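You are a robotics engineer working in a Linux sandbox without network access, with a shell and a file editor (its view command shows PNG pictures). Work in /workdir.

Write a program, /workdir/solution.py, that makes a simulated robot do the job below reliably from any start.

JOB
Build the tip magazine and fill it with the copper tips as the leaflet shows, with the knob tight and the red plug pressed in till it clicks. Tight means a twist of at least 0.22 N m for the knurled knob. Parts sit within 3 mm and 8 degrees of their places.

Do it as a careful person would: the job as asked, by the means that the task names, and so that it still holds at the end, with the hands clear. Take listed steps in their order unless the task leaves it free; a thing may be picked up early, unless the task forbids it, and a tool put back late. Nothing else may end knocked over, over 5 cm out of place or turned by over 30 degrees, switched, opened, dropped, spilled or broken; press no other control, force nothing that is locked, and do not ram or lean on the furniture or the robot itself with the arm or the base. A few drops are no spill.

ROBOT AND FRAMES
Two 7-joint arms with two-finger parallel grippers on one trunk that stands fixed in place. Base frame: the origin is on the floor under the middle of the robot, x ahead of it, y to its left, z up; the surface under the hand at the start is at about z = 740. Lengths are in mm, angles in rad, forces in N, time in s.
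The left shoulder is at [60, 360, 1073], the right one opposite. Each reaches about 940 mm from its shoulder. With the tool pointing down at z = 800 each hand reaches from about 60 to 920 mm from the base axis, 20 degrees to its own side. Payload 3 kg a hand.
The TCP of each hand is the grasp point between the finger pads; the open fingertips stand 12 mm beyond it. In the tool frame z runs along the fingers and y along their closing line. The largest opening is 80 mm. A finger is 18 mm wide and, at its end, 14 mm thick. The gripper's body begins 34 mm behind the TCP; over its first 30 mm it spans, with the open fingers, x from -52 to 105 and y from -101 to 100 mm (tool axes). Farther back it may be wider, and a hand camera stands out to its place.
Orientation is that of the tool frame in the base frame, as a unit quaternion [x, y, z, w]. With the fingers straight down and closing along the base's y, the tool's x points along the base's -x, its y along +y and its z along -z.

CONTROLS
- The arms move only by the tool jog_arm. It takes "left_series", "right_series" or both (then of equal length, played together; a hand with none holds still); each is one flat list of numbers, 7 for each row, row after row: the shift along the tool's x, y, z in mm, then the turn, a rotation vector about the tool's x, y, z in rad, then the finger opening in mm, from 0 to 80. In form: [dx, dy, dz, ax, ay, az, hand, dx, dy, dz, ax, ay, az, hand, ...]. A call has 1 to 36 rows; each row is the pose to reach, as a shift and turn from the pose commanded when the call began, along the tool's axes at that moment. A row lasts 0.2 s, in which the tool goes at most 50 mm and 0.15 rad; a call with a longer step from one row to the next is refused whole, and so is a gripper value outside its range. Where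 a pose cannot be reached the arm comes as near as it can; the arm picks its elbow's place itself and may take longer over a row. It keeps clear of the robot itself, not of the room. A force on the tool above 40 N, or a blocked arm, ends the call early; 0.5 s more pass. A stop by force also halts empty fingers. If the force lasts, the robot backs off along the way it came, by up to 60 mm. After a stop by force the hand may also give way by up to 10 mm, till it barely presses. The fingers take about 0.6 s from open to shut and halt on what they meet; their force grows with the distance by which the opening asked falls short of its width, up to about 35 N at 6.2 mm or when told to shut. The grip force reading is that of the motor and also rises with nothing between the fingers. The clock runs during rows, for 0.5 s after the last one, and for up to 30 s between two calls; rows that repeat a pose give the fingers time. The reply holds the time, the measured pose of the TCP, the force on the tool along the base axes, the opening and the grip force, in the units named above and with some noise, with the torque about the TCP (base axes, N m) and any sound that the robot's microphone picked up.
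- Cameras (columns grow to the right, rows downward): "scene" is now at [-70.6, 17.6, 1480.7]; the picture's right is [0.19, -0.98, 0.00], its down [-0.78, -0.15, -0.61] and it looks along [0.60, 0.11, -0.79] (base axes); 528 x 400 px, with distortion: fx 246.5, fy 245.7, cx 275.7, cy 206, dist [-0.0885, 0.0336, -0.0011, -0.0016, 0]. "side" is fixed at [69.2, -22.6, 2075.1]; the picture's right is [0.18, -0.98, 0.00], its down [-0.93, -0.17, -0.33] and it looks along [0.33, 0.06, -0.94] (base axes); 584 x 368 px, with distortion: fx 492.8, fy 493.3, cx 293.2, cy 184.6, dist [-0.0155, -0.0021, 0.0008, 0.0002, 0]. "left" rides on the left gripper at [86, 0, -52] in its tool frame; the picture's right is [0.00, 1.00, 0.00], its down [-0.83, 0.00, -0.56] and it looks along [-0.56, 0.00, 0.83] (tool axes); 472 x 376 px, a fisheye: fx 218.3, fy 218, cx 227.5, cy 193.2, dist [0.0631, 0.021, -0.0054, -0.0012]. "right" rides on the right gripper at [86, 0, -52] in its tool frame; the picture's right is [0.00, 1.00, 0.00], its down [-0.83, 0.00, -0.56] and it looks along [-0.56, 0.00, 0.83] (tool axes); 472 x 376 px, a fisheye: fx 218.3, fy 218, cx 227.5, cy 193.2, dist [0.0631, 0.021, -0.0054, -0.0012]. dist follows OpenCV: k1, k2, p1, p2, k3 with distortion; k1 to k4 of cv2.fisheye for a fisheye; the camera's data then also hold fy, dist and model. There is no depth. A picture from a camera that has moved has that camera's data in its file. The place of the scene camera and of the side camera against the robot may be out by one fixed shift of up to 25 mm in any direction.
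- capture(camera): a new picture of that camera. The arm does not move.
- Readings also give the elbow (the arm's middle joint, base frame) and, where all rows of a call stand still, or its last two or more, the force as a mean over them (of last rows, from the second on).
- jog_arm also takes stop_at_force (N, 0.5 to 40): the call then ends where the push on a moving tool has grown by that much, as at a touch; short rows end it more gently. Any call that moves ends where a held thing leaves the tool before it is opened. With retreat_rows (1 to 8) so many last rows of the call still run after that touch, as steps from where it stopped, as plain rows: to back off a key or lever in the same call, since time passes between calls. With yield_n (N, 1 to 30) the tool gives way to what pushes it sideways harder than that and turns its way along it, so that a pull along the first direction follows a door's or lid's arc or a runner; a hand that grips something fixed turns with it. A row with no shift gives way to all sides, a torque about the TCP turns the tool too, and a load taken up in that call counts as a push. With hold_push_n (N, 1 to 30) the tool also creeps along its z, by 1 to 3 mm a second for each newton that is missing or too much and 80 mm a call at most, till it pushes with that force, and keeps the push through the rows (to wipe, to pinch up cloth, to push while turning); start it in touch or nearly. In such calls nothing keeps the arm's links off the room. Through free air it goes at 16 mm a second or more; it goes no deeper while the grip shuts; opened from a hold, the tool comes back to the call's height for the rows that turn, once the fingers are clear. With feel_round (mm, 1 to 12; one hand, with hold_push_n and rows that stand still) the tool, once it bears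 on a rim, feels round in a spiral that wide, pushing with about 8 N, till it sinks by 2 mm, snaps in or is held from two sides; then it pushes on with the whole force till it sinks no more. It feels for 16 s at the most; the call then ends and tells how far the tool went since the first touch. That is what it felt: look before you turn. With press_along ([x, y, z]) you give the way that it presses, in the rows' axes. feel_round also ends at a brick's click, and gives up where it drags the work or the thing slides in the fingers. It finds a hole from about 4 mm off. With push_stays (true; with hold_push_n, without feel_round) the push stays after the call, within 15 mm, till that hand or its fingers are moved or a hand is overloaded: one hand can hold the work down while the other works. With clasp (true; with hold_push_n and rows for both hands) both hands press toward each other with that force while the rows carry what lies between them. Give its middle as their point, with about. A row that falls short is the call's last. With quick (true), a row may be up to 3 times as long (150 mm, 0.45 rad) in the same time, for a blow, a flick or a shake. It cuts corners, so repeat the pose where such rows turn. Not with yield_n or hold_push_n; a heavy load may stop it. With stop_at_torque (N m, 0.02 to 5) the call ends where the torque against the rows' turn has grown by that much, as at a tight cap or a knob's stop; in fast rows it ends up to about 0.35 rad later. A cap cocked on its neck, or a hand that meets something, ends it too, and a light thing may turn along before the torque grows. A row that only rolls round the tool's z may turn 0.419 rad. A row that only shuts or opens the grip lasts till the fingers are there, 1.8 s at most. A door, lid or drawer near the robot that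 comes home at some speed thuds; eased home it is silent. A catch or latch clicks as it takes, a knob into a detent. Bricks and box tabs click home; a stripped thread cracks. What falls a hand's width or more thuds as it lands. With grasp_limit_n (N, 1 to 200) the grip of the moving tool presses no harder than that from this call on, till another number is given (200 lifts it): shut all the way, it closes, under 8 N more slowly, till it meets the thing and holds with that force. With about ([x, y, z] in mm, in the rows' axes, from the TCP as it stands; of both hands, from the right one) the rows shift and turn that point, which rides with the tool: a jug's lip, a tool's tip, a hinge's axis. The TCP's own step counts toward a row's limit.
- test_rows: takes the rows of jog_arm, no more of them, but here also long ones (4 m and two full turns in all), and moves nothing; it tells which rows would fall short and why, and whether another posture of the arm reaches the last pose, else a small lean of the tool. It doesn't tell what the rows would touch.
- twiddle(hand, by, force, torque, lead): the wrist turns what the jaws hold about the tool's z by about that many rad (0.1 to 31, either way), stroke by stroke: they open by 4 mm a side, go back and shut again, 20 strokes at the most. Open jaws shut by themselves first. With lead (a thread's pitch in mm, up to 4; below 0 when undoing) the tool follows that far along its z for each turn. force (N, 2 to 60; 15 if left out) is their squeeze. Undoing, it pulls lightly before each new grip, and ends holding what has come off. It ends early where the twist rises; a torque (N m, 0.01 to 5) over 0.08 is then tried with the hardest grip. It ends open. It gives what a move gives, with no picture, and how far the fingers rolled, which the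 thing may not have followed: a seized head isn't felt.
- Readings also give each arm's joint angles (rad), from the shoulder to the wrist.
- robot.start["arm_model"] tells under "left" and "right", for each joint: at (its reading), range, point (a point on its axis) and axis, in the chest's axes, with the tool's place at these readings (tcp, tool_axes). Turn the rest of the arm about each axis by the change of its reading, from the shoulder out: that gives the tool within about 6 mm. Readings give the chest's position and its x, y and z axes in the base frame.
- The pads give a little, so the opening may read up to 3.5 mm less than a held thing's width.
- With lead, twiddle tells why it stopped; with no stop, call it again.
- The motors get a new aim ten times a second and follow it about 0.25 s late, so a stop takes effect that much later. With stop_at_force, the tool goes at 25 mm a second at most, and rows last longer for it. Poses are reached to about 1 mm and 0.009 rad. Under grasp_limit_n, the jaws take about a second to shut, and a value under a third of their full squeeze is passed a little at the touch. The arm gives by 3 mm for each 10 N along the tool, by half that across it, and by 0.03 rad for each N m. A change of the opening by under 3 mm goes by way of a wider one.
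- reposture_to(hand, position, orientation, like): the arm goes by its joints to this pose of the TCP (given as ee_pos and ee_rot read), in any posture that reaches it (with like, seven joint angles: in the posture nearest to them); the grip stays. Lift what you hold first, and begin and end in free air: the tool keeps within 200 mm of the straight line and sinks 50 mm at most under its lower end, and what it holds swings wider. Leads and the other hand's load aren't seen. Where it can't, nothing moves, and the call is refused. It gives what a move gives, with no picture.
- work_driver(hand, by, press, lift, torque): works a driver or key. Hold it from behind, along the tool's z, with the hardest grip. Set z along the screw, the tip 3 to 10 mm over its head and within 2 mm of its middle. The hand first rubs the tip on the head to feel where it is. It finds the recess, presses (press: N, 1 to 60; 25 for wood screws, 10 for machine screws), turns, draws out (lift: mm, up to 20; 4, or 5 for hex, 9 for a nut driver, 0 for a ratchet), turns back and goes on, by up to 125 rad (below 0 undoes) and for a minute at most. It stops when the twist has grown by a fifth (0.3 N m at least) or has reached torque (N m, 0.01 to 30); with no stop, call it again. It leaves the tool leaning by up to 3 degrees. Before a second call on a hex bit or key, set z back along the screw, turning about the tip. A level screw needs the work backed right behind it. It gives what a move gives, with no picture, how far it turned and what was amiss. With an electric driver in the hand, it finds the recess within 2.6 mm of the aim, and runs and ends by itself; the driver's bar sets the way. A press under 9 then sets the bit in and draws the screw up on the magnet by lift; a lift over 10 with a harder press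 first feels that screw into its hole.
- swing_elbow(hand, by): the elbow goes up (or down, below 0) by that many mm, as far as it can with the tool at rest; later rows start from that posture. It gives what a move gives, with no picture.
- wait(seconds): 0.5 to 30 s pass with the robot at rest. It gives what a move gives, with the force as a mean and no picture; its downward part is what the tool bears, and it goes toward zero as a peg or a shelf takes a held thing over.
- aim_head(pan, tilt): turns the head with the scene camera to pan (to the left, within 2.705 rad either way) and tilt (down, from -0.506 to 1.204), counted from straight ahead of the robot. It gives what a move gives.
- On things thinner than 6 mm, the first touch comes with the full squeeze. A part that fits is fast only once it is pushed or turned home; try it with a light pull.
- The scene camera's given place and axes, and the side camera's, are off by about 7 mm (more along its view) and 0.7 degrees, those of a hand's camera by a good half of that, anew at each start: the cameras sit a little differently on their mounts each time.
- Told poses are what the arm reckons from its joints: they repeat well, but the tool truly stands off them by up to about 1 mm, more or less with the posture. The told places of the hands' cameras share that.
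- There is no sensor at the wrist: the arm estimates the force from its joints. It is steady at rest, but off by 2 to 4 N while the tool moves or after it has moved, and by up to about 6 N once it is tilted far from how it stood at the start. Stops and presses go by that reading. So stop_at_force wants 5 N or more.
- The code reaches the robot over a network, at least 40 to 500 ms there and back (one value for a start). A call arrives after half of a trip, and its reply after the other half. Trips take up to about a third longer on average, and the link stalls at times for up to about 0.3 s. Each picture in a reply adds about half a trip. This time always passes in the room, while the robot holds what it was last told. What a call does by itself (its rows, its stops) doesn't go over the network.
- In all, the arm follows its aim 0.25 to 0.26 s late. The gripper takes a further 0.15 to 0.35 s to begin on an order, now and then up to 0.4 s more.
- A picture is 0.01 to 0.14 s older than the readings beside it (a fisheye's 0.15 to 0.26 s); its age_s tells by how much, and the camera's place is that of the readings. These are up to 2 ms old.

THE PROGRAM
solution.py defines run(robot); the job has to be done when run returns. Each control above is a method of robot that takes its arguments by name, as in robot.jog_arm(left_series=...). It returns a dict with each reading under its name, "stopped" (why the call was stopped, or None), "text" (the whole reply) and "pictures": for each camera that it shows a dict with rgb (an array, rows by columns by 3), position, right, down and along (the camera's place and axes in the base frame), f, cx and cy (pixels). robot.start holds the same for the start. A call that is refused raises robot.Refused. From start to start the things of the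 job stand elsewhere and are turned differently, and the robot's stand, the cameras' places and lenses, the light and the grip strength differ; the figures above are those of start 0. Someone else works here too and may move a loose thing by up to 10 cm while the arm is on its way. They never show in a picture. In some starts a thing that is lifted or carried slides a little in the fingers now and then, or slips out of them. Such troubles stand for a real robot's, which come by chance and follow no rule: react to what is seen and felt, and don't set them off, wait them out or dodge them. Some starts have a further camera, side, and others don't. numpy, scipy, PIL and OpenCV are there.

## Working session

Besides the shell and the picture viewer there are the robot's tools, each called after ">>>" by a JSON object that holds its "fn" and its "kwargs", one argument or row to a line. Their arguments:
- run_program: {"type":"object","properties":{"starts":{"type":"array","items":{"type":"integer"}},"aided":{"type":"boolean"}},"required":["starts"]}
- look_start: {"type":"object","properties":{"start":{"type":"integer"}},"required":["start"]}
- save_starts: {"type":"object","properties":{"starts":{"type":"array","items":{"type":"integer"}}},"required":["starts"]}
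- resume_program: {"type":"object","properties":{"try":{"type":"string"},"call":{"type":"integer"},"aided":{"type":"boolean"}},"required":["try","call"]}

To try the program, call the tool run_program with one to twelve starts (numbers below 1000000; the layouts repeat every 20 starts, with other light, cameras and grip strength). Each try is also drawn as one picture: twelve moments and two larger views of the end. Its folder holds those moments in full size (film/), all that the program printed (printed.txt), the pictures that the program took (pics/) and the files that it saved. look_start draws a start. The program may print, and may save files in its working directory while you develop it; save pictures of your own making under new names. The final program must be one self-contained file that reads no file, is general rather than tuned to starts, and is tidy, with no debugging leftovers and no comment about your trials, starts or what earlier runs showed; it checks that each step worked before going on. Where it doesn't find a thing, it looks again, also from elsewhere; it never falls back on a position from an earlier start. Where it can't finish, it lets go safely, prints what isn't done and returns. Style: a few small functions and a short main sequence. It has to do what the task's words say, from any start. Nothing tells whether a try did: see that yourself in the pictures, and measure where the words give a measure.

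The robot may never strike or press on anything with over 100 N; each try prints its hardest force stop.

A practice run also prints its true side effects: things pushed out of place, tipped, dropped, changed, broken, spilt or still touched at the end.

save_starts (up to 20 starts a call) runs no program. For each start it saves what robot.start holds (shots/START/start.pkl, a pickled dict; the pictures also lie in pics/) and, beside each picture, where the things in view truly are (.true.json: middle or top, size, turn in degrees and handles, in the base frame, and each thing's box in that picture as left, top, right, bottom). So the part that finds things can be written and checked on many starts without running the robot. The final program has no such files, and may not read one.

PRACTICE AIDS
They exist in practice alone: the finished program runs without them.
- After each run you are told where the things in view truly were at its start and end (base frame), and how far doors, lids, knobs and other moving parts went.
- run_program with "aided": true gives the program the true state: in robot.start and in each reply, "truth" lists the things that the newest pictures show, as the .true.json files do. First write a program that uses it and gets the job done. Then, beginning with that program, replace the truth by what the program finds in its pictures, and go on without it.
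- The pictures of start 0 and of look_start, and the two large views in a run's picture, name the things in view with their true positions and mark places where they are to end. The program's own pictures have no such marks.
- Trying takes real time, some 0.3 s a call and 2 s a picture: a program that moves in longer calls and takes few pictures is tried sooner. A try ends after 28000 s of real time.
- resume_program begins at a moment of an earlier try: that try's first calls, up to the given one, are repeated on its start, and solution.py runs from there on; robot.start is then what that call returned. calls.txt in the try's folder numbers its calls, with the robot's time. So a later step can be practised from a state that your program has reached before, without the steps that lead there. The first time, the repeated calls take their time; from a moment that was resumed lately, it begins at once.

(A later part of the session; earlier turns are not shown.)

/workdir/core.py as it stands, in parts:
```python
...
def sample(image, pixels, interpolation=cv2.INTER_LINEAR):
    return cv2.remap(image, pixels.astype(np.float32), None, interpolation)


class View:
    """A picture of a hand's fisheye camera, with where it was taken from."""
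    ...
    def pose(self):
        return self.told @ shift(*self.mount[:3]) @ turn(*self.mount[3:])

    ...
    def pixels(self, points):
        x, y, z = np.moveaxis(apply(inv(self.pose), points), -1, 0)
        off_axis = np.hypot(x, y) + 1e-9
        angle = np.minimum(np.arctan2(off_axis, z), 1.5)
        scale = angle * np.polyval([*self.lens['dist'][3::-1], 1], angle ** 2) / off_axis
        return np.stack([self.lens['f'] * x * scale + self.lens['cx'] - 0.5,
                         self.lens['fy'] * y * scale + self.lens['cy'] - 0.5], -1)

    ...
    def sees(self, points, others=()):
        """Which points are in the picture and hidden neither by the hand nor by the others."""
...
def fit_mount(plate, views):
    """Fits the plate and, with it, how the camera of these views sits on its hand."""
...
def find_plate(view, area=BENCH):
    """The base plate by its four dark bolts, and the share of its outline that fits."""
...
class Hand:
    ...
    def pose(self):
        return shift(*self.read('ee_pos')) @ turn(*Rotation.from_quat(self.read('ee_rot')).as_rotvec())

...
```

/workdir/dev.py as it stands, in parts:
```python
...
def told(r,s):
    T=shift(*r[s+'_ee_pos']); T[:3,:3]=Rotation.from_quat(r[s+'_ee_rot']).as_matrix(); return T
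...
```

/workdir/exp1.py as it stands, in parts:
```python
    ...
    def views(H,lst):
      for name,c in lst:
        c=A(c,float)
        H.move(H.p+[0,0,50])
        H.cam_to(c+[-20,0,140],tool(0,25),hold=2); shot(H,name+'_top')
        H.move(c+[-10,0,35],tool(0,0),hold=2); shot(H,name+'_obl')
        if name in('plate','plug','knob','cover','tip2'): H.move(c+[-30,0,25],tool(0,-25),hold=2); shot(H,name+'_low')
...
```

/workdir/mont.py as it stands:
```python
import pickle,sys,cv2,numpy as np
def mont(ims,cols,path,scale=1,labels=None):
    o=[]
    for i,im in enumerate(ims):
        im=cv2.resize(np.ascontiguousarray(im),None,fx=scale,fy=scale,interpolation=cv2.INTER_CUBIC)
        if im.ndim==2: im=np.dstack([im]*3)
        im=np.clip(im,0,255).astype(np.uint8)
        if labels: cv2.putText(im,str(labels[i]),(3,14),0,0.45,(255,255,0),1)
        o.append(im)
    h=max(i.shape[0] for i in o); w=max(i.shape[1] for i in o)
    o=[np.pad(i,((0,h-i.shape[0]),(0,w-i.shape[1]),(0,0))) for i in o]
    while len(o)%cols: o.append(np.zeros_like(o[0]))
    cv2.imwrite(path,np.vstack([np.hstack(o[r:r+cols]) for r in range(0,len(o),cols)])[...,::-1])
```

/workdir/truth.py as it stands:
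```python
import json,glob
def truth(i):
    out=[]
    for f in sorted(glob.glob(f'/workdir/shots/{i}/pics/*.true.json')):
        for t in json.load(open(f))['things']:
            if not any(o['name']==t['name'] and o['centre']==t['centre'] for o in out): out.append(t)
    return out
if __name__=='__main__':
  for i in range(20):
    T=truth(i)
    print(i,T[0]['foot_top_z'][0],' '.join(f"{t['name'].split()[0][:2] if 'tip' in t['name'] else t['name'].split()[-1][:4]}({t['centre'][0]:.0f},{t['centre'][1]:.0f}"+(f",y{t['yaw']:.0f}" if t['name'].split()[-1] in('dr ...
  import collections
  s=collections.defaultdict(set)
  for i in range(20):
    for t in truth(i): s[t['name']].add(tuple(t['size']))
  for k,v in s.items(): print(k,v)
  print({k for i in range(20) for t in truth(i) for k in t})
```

>>> {"fn": "run_program", "kwargs": {
  "starts": [1,4,10,11],
  "aided": true
}}

```text
start 1: the program ran to its end; ended at 62 s after 32 calls; force stops 0; side effects: none; picture: runs/005_start1/film.png
truly, at the start (base frame, mm): bronze bush middle [648.0, 39.0, 758.0], turned 125.0 degrees; magazine drum middle [339.0, 289.0, 756.0], turned 150.0 degrees; large copper tip middle [395.0, 70.0, 753.0], turned -40.0 degrees; small copper tip middle [432.0, -169.0, 752.0], turned -104.0 degrees; large copper tip middle [537.0, 58.0, 750.0], turned 176.0 degrees; small copper tip middle [406.0, 122.0, 752.0], turned -118.0 degrees; large copper tip middle [688.0, -59.0, 753.0], turned -1.0 degrees; small copper tip middle [457.0, 183.0, 752.0], turned -141.0 degrees; large copper tip middle [627.0, -26.0, 753.0], turned -93.0 degrees; small copper tip middle [636.0, -175.0, 752.0], turned 17.0 degrees; amber magazine cover middle [592.0, 423.0, 748.0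], turned 37.0 degrees; knurled knob middle [454.0, 30.0, 749.0], turned -14.0 degrees; dust plug middle [708.0, 76.0, 750.0], turned -20.0 degrees; leaflet middle [878.0, 212.0, 873.0], turned -80.0 degrees
truly, at the end (base frame, mm): bronze bush middle [648.0, 39.0, 758.0], turned 125.0 degrees; magazine drum middle [339.0, 289.0, 756.0], turned 150.0 degrees; large copper tip middle [395.0, 70.0, 753.0], turned -40.0 degrees; small copper tip middle [432.0, -169.0, 752.0], turned -104.0 degrees; large copper tip middle [537.0, 58.0, 750.0], turned 176.0 degrees; small copper tip middle [406.0, 122.0, 752.0], turned -118.0 degrees; large copper tip middle [688.0, -59.0, 753.0], turned -1.0 degrees; small copper tip middle [457.0, 183.0, 752.0], turned -141.0 degrees; large copper tip middle [627.0, -26.0, 753.0], turned -93.0 degrees; small copper tip middle [636.0, -175.0, 752.0], turned 17.0 degrees; amber magazine cover middle [592.0, 423.0, 748.0], turned 37.0 degrees; knurled knob middle [454.0, 30.0, 749.0], turned -14.0 degrees; dust plug middle [708.0, 76.0, 750.0], turned -20.0 degrees
left 0.78 [577.985 169.427 755.   ] [ 1.189 -2.503 -1.265 -0.002 -0.001 -0.001]
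right 0.8 [577.346 170.529 755.   ] [-0.777  1.487  6.897  0.003  0.002  0.001]
real 63 cpu 2

start 4: the program ran to its end; ended at 70 s after 32 calls; force stops 0; side effects: none; picture: runs/005_start4/film.png
truly, at the start (base frame, mm): bronze bush middle [540.0, -18.0, 758.0], turned 160.0 degrees; magazine drum middle [547.0, 201.0, 756.0], turned -38.0 degrees; large copper tip middle [734.0, -149.0, 753.0], turned 41.0 degrees; small copper tip middle [804.0, -98.0, 752.0], turned 95.0 degrees; large copper tip middle [667.0, -360.0, 753.0], turned 29.0 degrees; small copper tip middle [697.0, -207.0, 752.0], turned 136.0 degrees; large copper tip middle [682.0, -92.0, 753.0], turned 47.0 degrees; small copper tip middle [425.0, -190.0, 752.0], turned 33.0 degrees; large copper tip middle [734.0, -267.0, 753.0], turned -106.0 degrees; small copper tip middle [740.0, -312.0, 752.0], turned -100.0 degrees; amber magazine cover middle [732.0, 245.0, 748.0], turned 33.0 degrees; knurled knob middle [475.0, -180.0, 749.0], turned 169.0 degrees; dust plug middle [522.0, -89.0, 750.0], turned -153.0 degrees
truly, at the end (base frame, mm): bronze bush middle [540.0, -18.0, 758.0], turned 160.0 degrees; magazine drum middle [547.0, 201.0, 756.0], turned -38.0 degrees; large copper tip middle [734.0, -149.0, 753.0], turned 41.0 degrees; small copper tip middle [804.0, -98.0, 752.0], turned 95.0 degrees; large copper tip middle [667.0, -360.0, 753.0], turned 29.0 degrees; small copper tip middle [697.0, -207.0, 752.0], turned 136.0 degrees; large copper tip middle [682.0, -92.0, 753.0], turned 47.0 degrees; small copper tip middle [425.0, -190.0, 752.0], turned 33.0 degrees; large copper tip middle [734.0, -267.0, 753.0], turned -106.0 degrees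; small copper tip middle [740.0, -312.0, 752.0], turned -100.0 degrees; amber magazine cover middle [732.0, 245.0, 748.0], turned 33.0 degrees; knurled knob middle [475.0, -180.0, 749.0], turned 169.0 degrees; dust plug middle [522.0, -89.0, 750.0], turned -153.0 degrees
left 0.78 [676.952  19.2   755.   ] [ 5.599  0.154  0.409  0.002  0.002 -0.   ]
right 0.8 [677.654  20.158 755.   ] [ 0.414  0.857  5.378 -0.002 -0.002 -0.002]
real 67 cpu 1

start 10: the program ran to its end; ended at 62 s after 32 calls; force stops 0; side effects: none; picture: runs/005_start10/film.png
truly, at the start (base frame, mm): bronze bush middle [569.0, 241.0, 758.0], turned -9.0 degrees; magazine drum middle [438.0, 273.0, 756.0], turned -5.0 degrees; large copper tip middle [474.0, -67.0, 753.0], turned -175.0 degrees; small copper tip middle [438.0, 109.0, 752.0], turned -33.0 degrees; large copper tip middle [715.0, -26.0, 753.0], turned -135.0 degrees; small copper tip middle [409.0, 14.0, 752.0], turned -108.0 degrees; large copper tip middle [577.0, -46.0, 750.0], turned -84.0 degrees; small copper tip middle [432.0, -185.0, 752.0], turned -124.0 degrees; large copper tip middle [630.0, -137.0, 753.0], turned 90.0 degrees; small copper tip middle [672.0, -141.0, 752.0], turned 62.0 degrees; amber magazine cover middle [583.0, 349.0, 748.0], turned -3.0 degrees; knurled knob middle [742.0, -199.0, 749.0], turned 146.0 degrees; dust plug middle [727.0, 113.0, 750.0], turned 174.0 degrees; leaflet middle [885.0, 94.0, 873.0], turned -94.0 degrees
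truly, at the end (base frame, mm): bronze bush middle [569.0, 241.0, 758.0], turned -9.0 degrees; magazine drum middle [438.0, 273.0, 756.0], turned -5.0 degrees; large copper tip middle [474.0, -67.0, 753.0], turned -175.0 degrees; small copper tip middle [438.0, 109.0, 752.0], turned -33.0 degrees; large copper tip middle [715.0, -26.0, 753.0], turned -135.0 degrees; small copper tip middle [409.0, 14.0, 752.0], turned -108.0 degrees; large copper tip middle [577.0, -46.0, 750.0], turned -84.0 degrees; small copper tip middle [432.0, -185.0, 752.0], turned -124.0 degrees; large copper tip middle [630.0, -137.0, 753.0], turned 90.0 degrees; small copper tip middle [672.0, -141.0, 752.0], turned 62.0 degrees; amber magazine cover middle [583.0, 349.0, 748.0], turned -3.0 degrees; knurled knob middle [742.0, -199.0, 749.0], turned 146.0 degrees; dust plug middle [727.0, 113.0, 750.0], turned 174.0 degrees
left 0.73 [576.849  70.13  755.   ] [ 1.92   1.721  5.459  0.005 -0.009 -0.006]
right 0.77 [577.939  70.128 755.   ] [ 2.233 -3.123  2.904 -0.001 -0.     0.   ]
real 62 cpu 2

start 11: the program ran to its end; ended at 65 s after 32 calls; force stops 0; side effects: none; picture: runs/005_start11/film.png
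truly, at the start (base frame, mm): bronze bush middle [540.0, 264.0, 758.0], turned -100.0 degrees; magazine drum middle [645.0, 463.0, 756.0], turned -79.0 degrees; large copper tip middle [549.0, 204.0, 753.0], turned -163.0 degrees; small copper tip middle [734.0, 18.0, 752.0], turned -135.0 degrees; large copper tip middle [817.0, 241.0, 753.0], turned 77.0 degrees; small copper tip middle [575.0, 156.0, 752.0], turned 32.0 degrees; large copper tip middle [492.0, -21.0, 753.0], turned 177.0 degrees; small copper tip middle [723.0, -65.0, 752.0], turned -154.0 degrees; large copper tip middle [597.0, -228.0, 753.0], turned 155.0 degrees; small copper tip middle [773.0, -93.0, 752.0], turned 89.0 degrees; amber magazine cover middle [928.0, 423.0, 748.0], turned 125.0 degrees; knurled knob middle [682.0, 42.0, 749.0], turned 10.0 degrees; dust plug middle [722.0, -256.0, 750.0], turned 41.0 degrees
truly, at the end (base frame, mm): bronze bush middle [540.0, 264.0, 758.0], turned -100.0 degrees; magazine drum middle [645.0, 463.0, 756.0], turned -79.0 degrees; large copper tip middle [549.0, 204.0, 753.0], turned -163.0 degrees; small copper tip middle [734.0, 18.0, 752.0], turned -135.0 degrees; large copper tip middle [817.0, 241.0, 753.0], turned 77.0 degrees; small copper tip middle [575.0, 156.0, 752.0], turned 32.0 degrees; large copper tip middle [492.0, -21.0, 753.0], turned 177.0 degrees; small copper tip middle [723.0, -65.0, 752.0], turned -154.0 degrees; large copper tip middle [597.0, -228.0, 753.0], turned 155.0 degrees; small copper tip middle [773.0, -93.0, 752.0], turned 89.0 degrees; amber magazine cover middle [928.0, 423.0, 748.0], turned 125.0 degrees; knurled knob middle [682.0, 42.0, 749.0], turned 10.0 degrees; dust plug middle [722.0, -256.0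, 750.0], turned 41.0 degrees
left 0.79 [678.448 169.691 755.   ] [ 2.123  4.032 -5.498  0.002 -0.002 -0.003]
right 0.77 [677.206 169.812 755.   ] [ 0.287 -1.199 -9.183  0.004  0.    -0.001]
real 64 cpu 1
```

```bash
cd /workdir; cat >> dev.py <<'E'
import re
def load(run):
    d=glob.glob(f'/workdir/runs/{run}')[-1]; start,log=pickle.load(open(d+'/log.pkl','rb'))
    mounts={'left':np.zeros(6),'right':np.zeros(6)}; last=start; views=[]
    for i,(name,kw,r) in enumerate(log):
        if 'left_ee_pos' in r: last=r
        if name=='capture' and kw['camera'] in mounts:
            s=kw['camera']; v=View(r['pictures'][s],told(last,s),last[s+'_grip_width'],mounts[s]); v.side=s; v.truth=r.get('truth'); v.call=i+1; views.append(v)
    return views,log,mounts
def survey_views(run):
    V,log,M=load(run); V=V[:14]
    sc,plate=max((find_plate(v) for v in V[:2]),key=lambda p:p[0]); plate.pose[2,3]=755
    for vs in(V[4:9],V[9:14]): fit_mount(plate,vs)
    T=[]
    for v in V:
        for t in v.truth or []:
            if t not in T: T.append(t)
    return V,plate,T
E
python3 - <<'E'
from dev import *
ims=[]
for s in(1,4,10,11):
    V,p,T=survey_views(f'005_start{s}'); ims+=[v.lens['rgb'][::-1,::-1] for v in V[:4]]
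mont(ims,4,'v/a.png')
E
```

```text
(no output)
```

View /workdir/v/a.png

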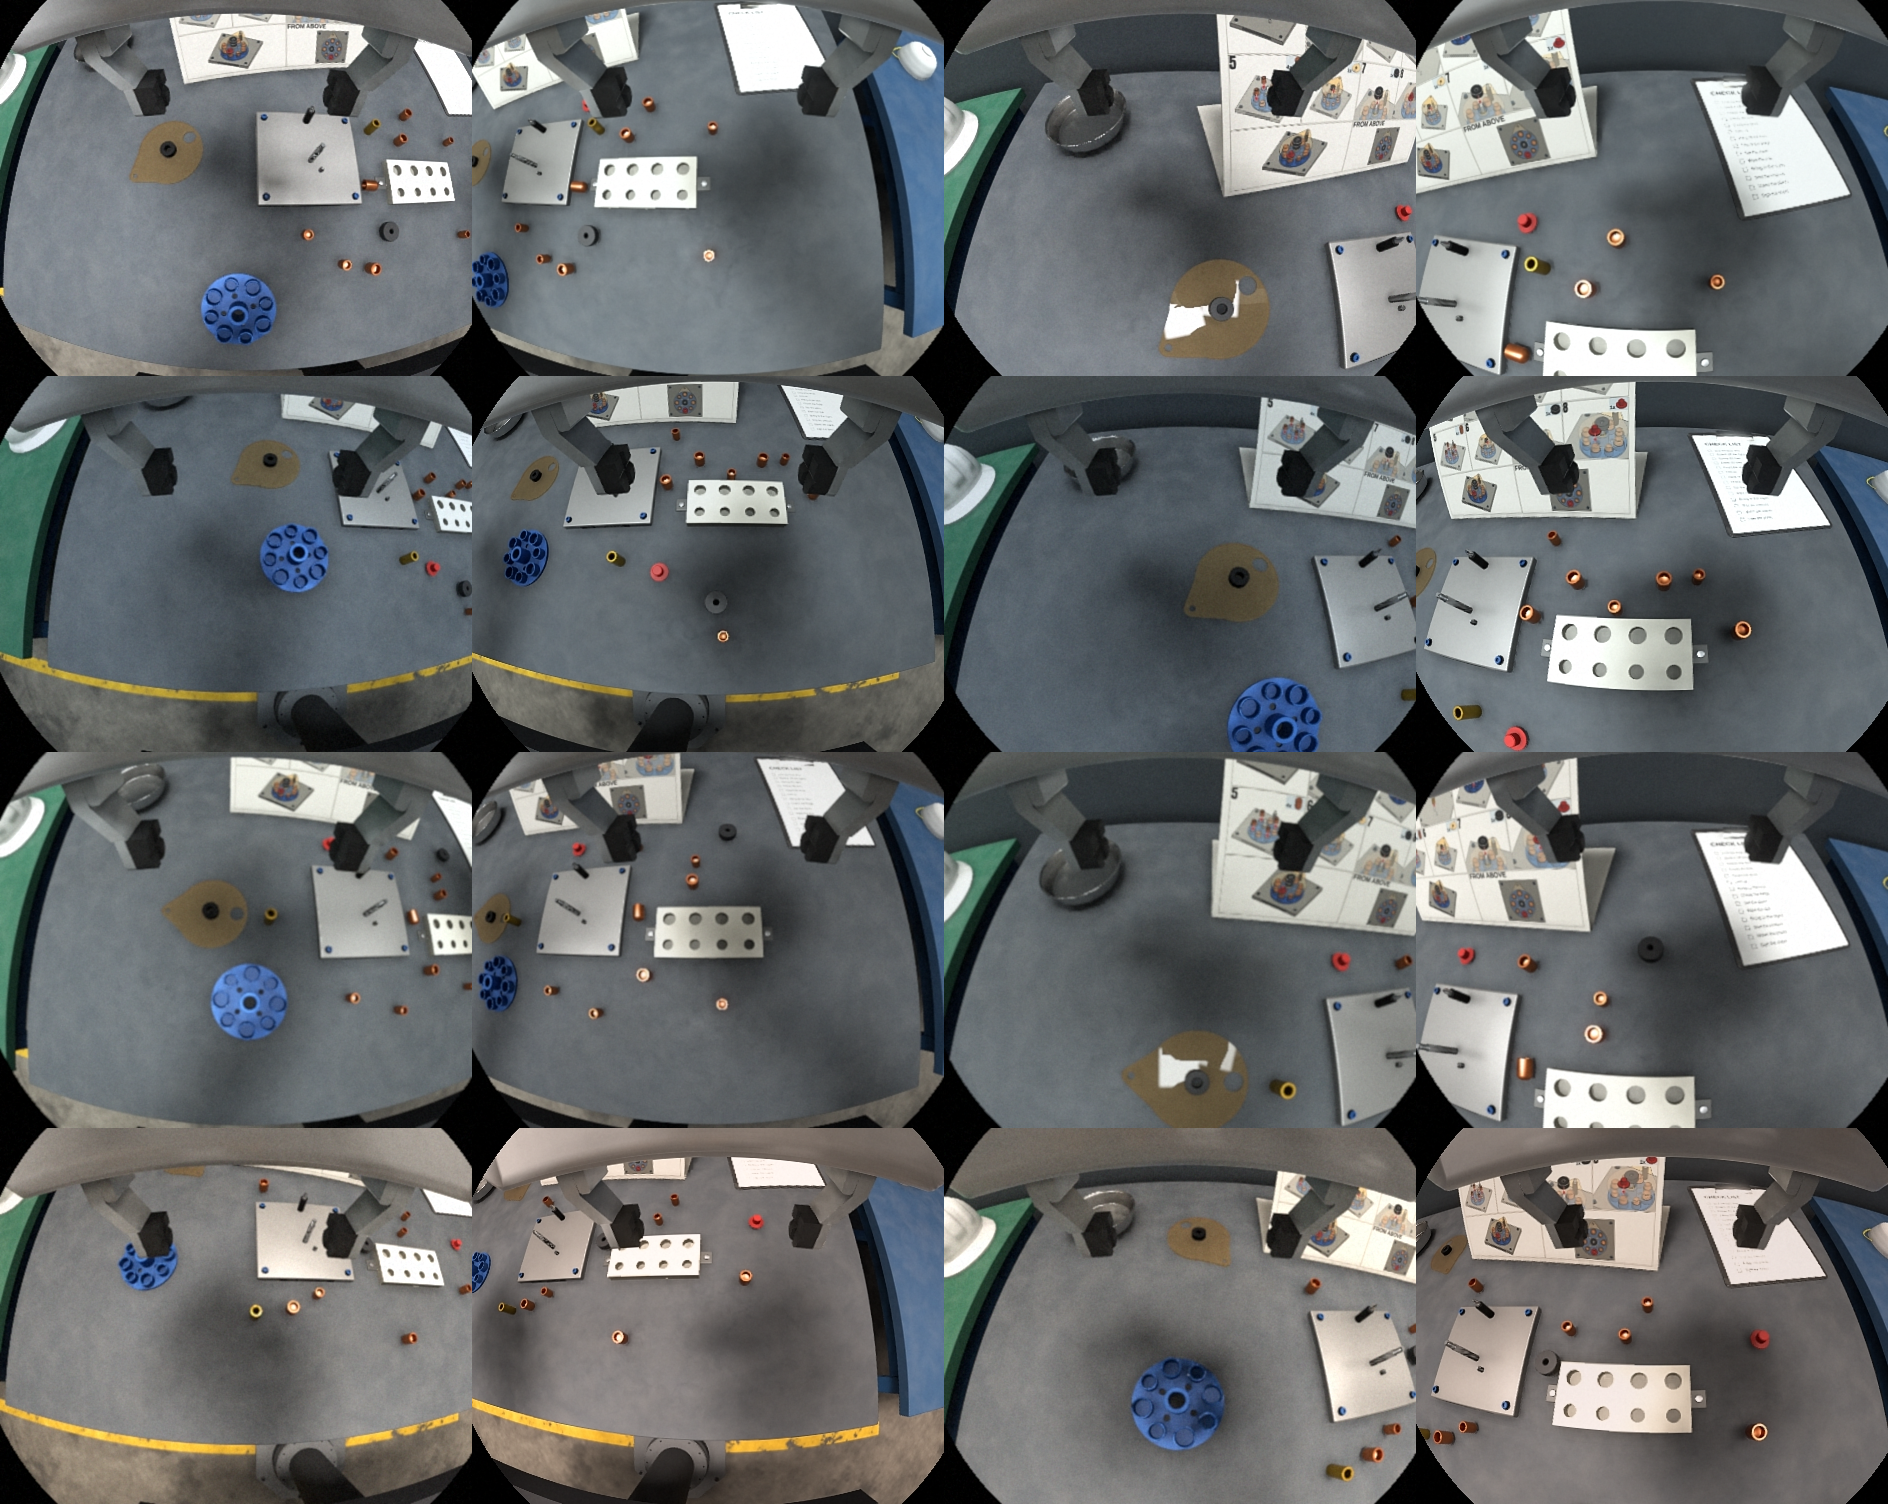

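```bash
cd /workdir; python3 - <<'E'
from dev import *
import collections
S=collections.defaultdict(list)
for s in(1,4,10,11):
    V,p,T=survey_views(f'005_start{s}')
    for v in V:
        im=v.image; c=im[20:250,60:410].reshape(-1,3); 
        cast=np.median(c/(c.mean(1,keepdims=True)+1e-3),0); level=np.median(c.mean(1))
        b=(im/cast/level).astype(np.float32); hsv=cv2.cvtColor(b,cv2.COLOR_RGB2HSV); hsv[...,0]=(hsv[...,0]+60)%360-60
        S['level'].append([[level,cast[0],cast[2]]])
        for t in T:
            if t['name'] in('leaflet','clipboard'): continue
            r=t['size'][0]*.3 if t['size'][0]>100 else 5
            P=np.array(t['centre'])+np.random.uniform(-1,1,(60,3))*[r,r,t['size'][2]*.3]; ok=v.sees(P)
            if ok.sum()>5 and norm(P[0]-v.eye)<450: S[t['name']].append(sample(hsv,v.pixels(P[ok])[None],0)[0])
        P=p.pose[:3,3]+np.random.uniform(-1,1,(200,3))*[30,300,0]+[-130,0,-15]; ok=v.sees(P)
        if ok.sum(): S['table'].append(sample(hsv,v.pixels(P[ok])[None],0)[0])
        for n,o,r in(('plate',[10,0,0],[60,60,0]),('rack',[-40,-225,3],[35,75,0]),('paper',[330,-430,3],[20,50,0])):
            P=p.pose[:3,3]+np.random.uniform(-1,1,(200,3))*r+o; ok=v.sees(P)
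            if ok.sum(): S[n].append(sample(hsv,v.pixels(P[ok])[None],0)[0])
for k,v in S.items():
    a=np.percentile(np.vstack(v),[3,15,50,85,97],axis=0); print(k[:14].ljust(14),a[:,0].round(),a[:,1],a[:,2])
E
```

```text
level          [ 93.  98. 112. 125. 131.] [0.9  0.93 0.96 1.02 1.04] [0.97 0.98 1.03 1.06 1.09]
bronze bush    [37. 40. 42. 43. 45.] [0.51 0.67 0.77 0.83 0.89] [0.33 0.45 0.63 0.96 1.63]
magazine drum  [217. 218. 219. 221. 222.] [0.48 0.59 0.7  0.89 0.95] [0.36 0.51 0.8  1.29 1.58]
large copper t [18. 20. 21. 24. 33.] [0.25 0.54 0.68 0.73 0.79] [0.42 0.6  0.87 2.01 2.53]
small copper t [17. 19. 20. 22. 28.] [0.31 0.52 0.67 0.73 0.79] [0.39 0.51 0.69 1.48 2.21]
amber magazine [ 23.  33.  34.  36. 140.] [0.04 0.17 0.41 0.44 0.45] [0.09 0.41 1.01 1.12 1.93]
knurled knob   [-28.   6.  23. 216. 263.] [0.02 0.03 0.05 0.08 0.17] [0.11 0.23 0.52 0.68 1.02]
table          [-21.  42. 209. 227. 270.] [0.   0.01 0.02 0.12 0.83] [0.44 0.61 0.92 1.1  1.25]
plate          [23. 28. 31. 36. 81.] [0.02 0.06 0.09 0.1  0.12] [0.64 0.85 1.42 1.86 2.17]
rack           [  1.  24.  36. 134. 216.] [0.01 0.03 0.09 0.14 0.18] [0.78 1.43 2.14 2.44 2.62]
paper          [-14.  18.  26.  34. 211.] [0.02 0.05 0.08 0.1  0.14] [1.32 2.12 2.25 2.47 2.6 ]
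steel parts di [18. 30. 39. 50. 67.] [0.03 0.05 0.06 0.08 0.11] [0.61 0.65 0.74 0.84 1.09]
dust plug      [1. 1. 2. 2. 3.] [0.6  0.68 0.79 0.86 0.9 ] [0.67 0.83 1.22 2.15 2.35]
```

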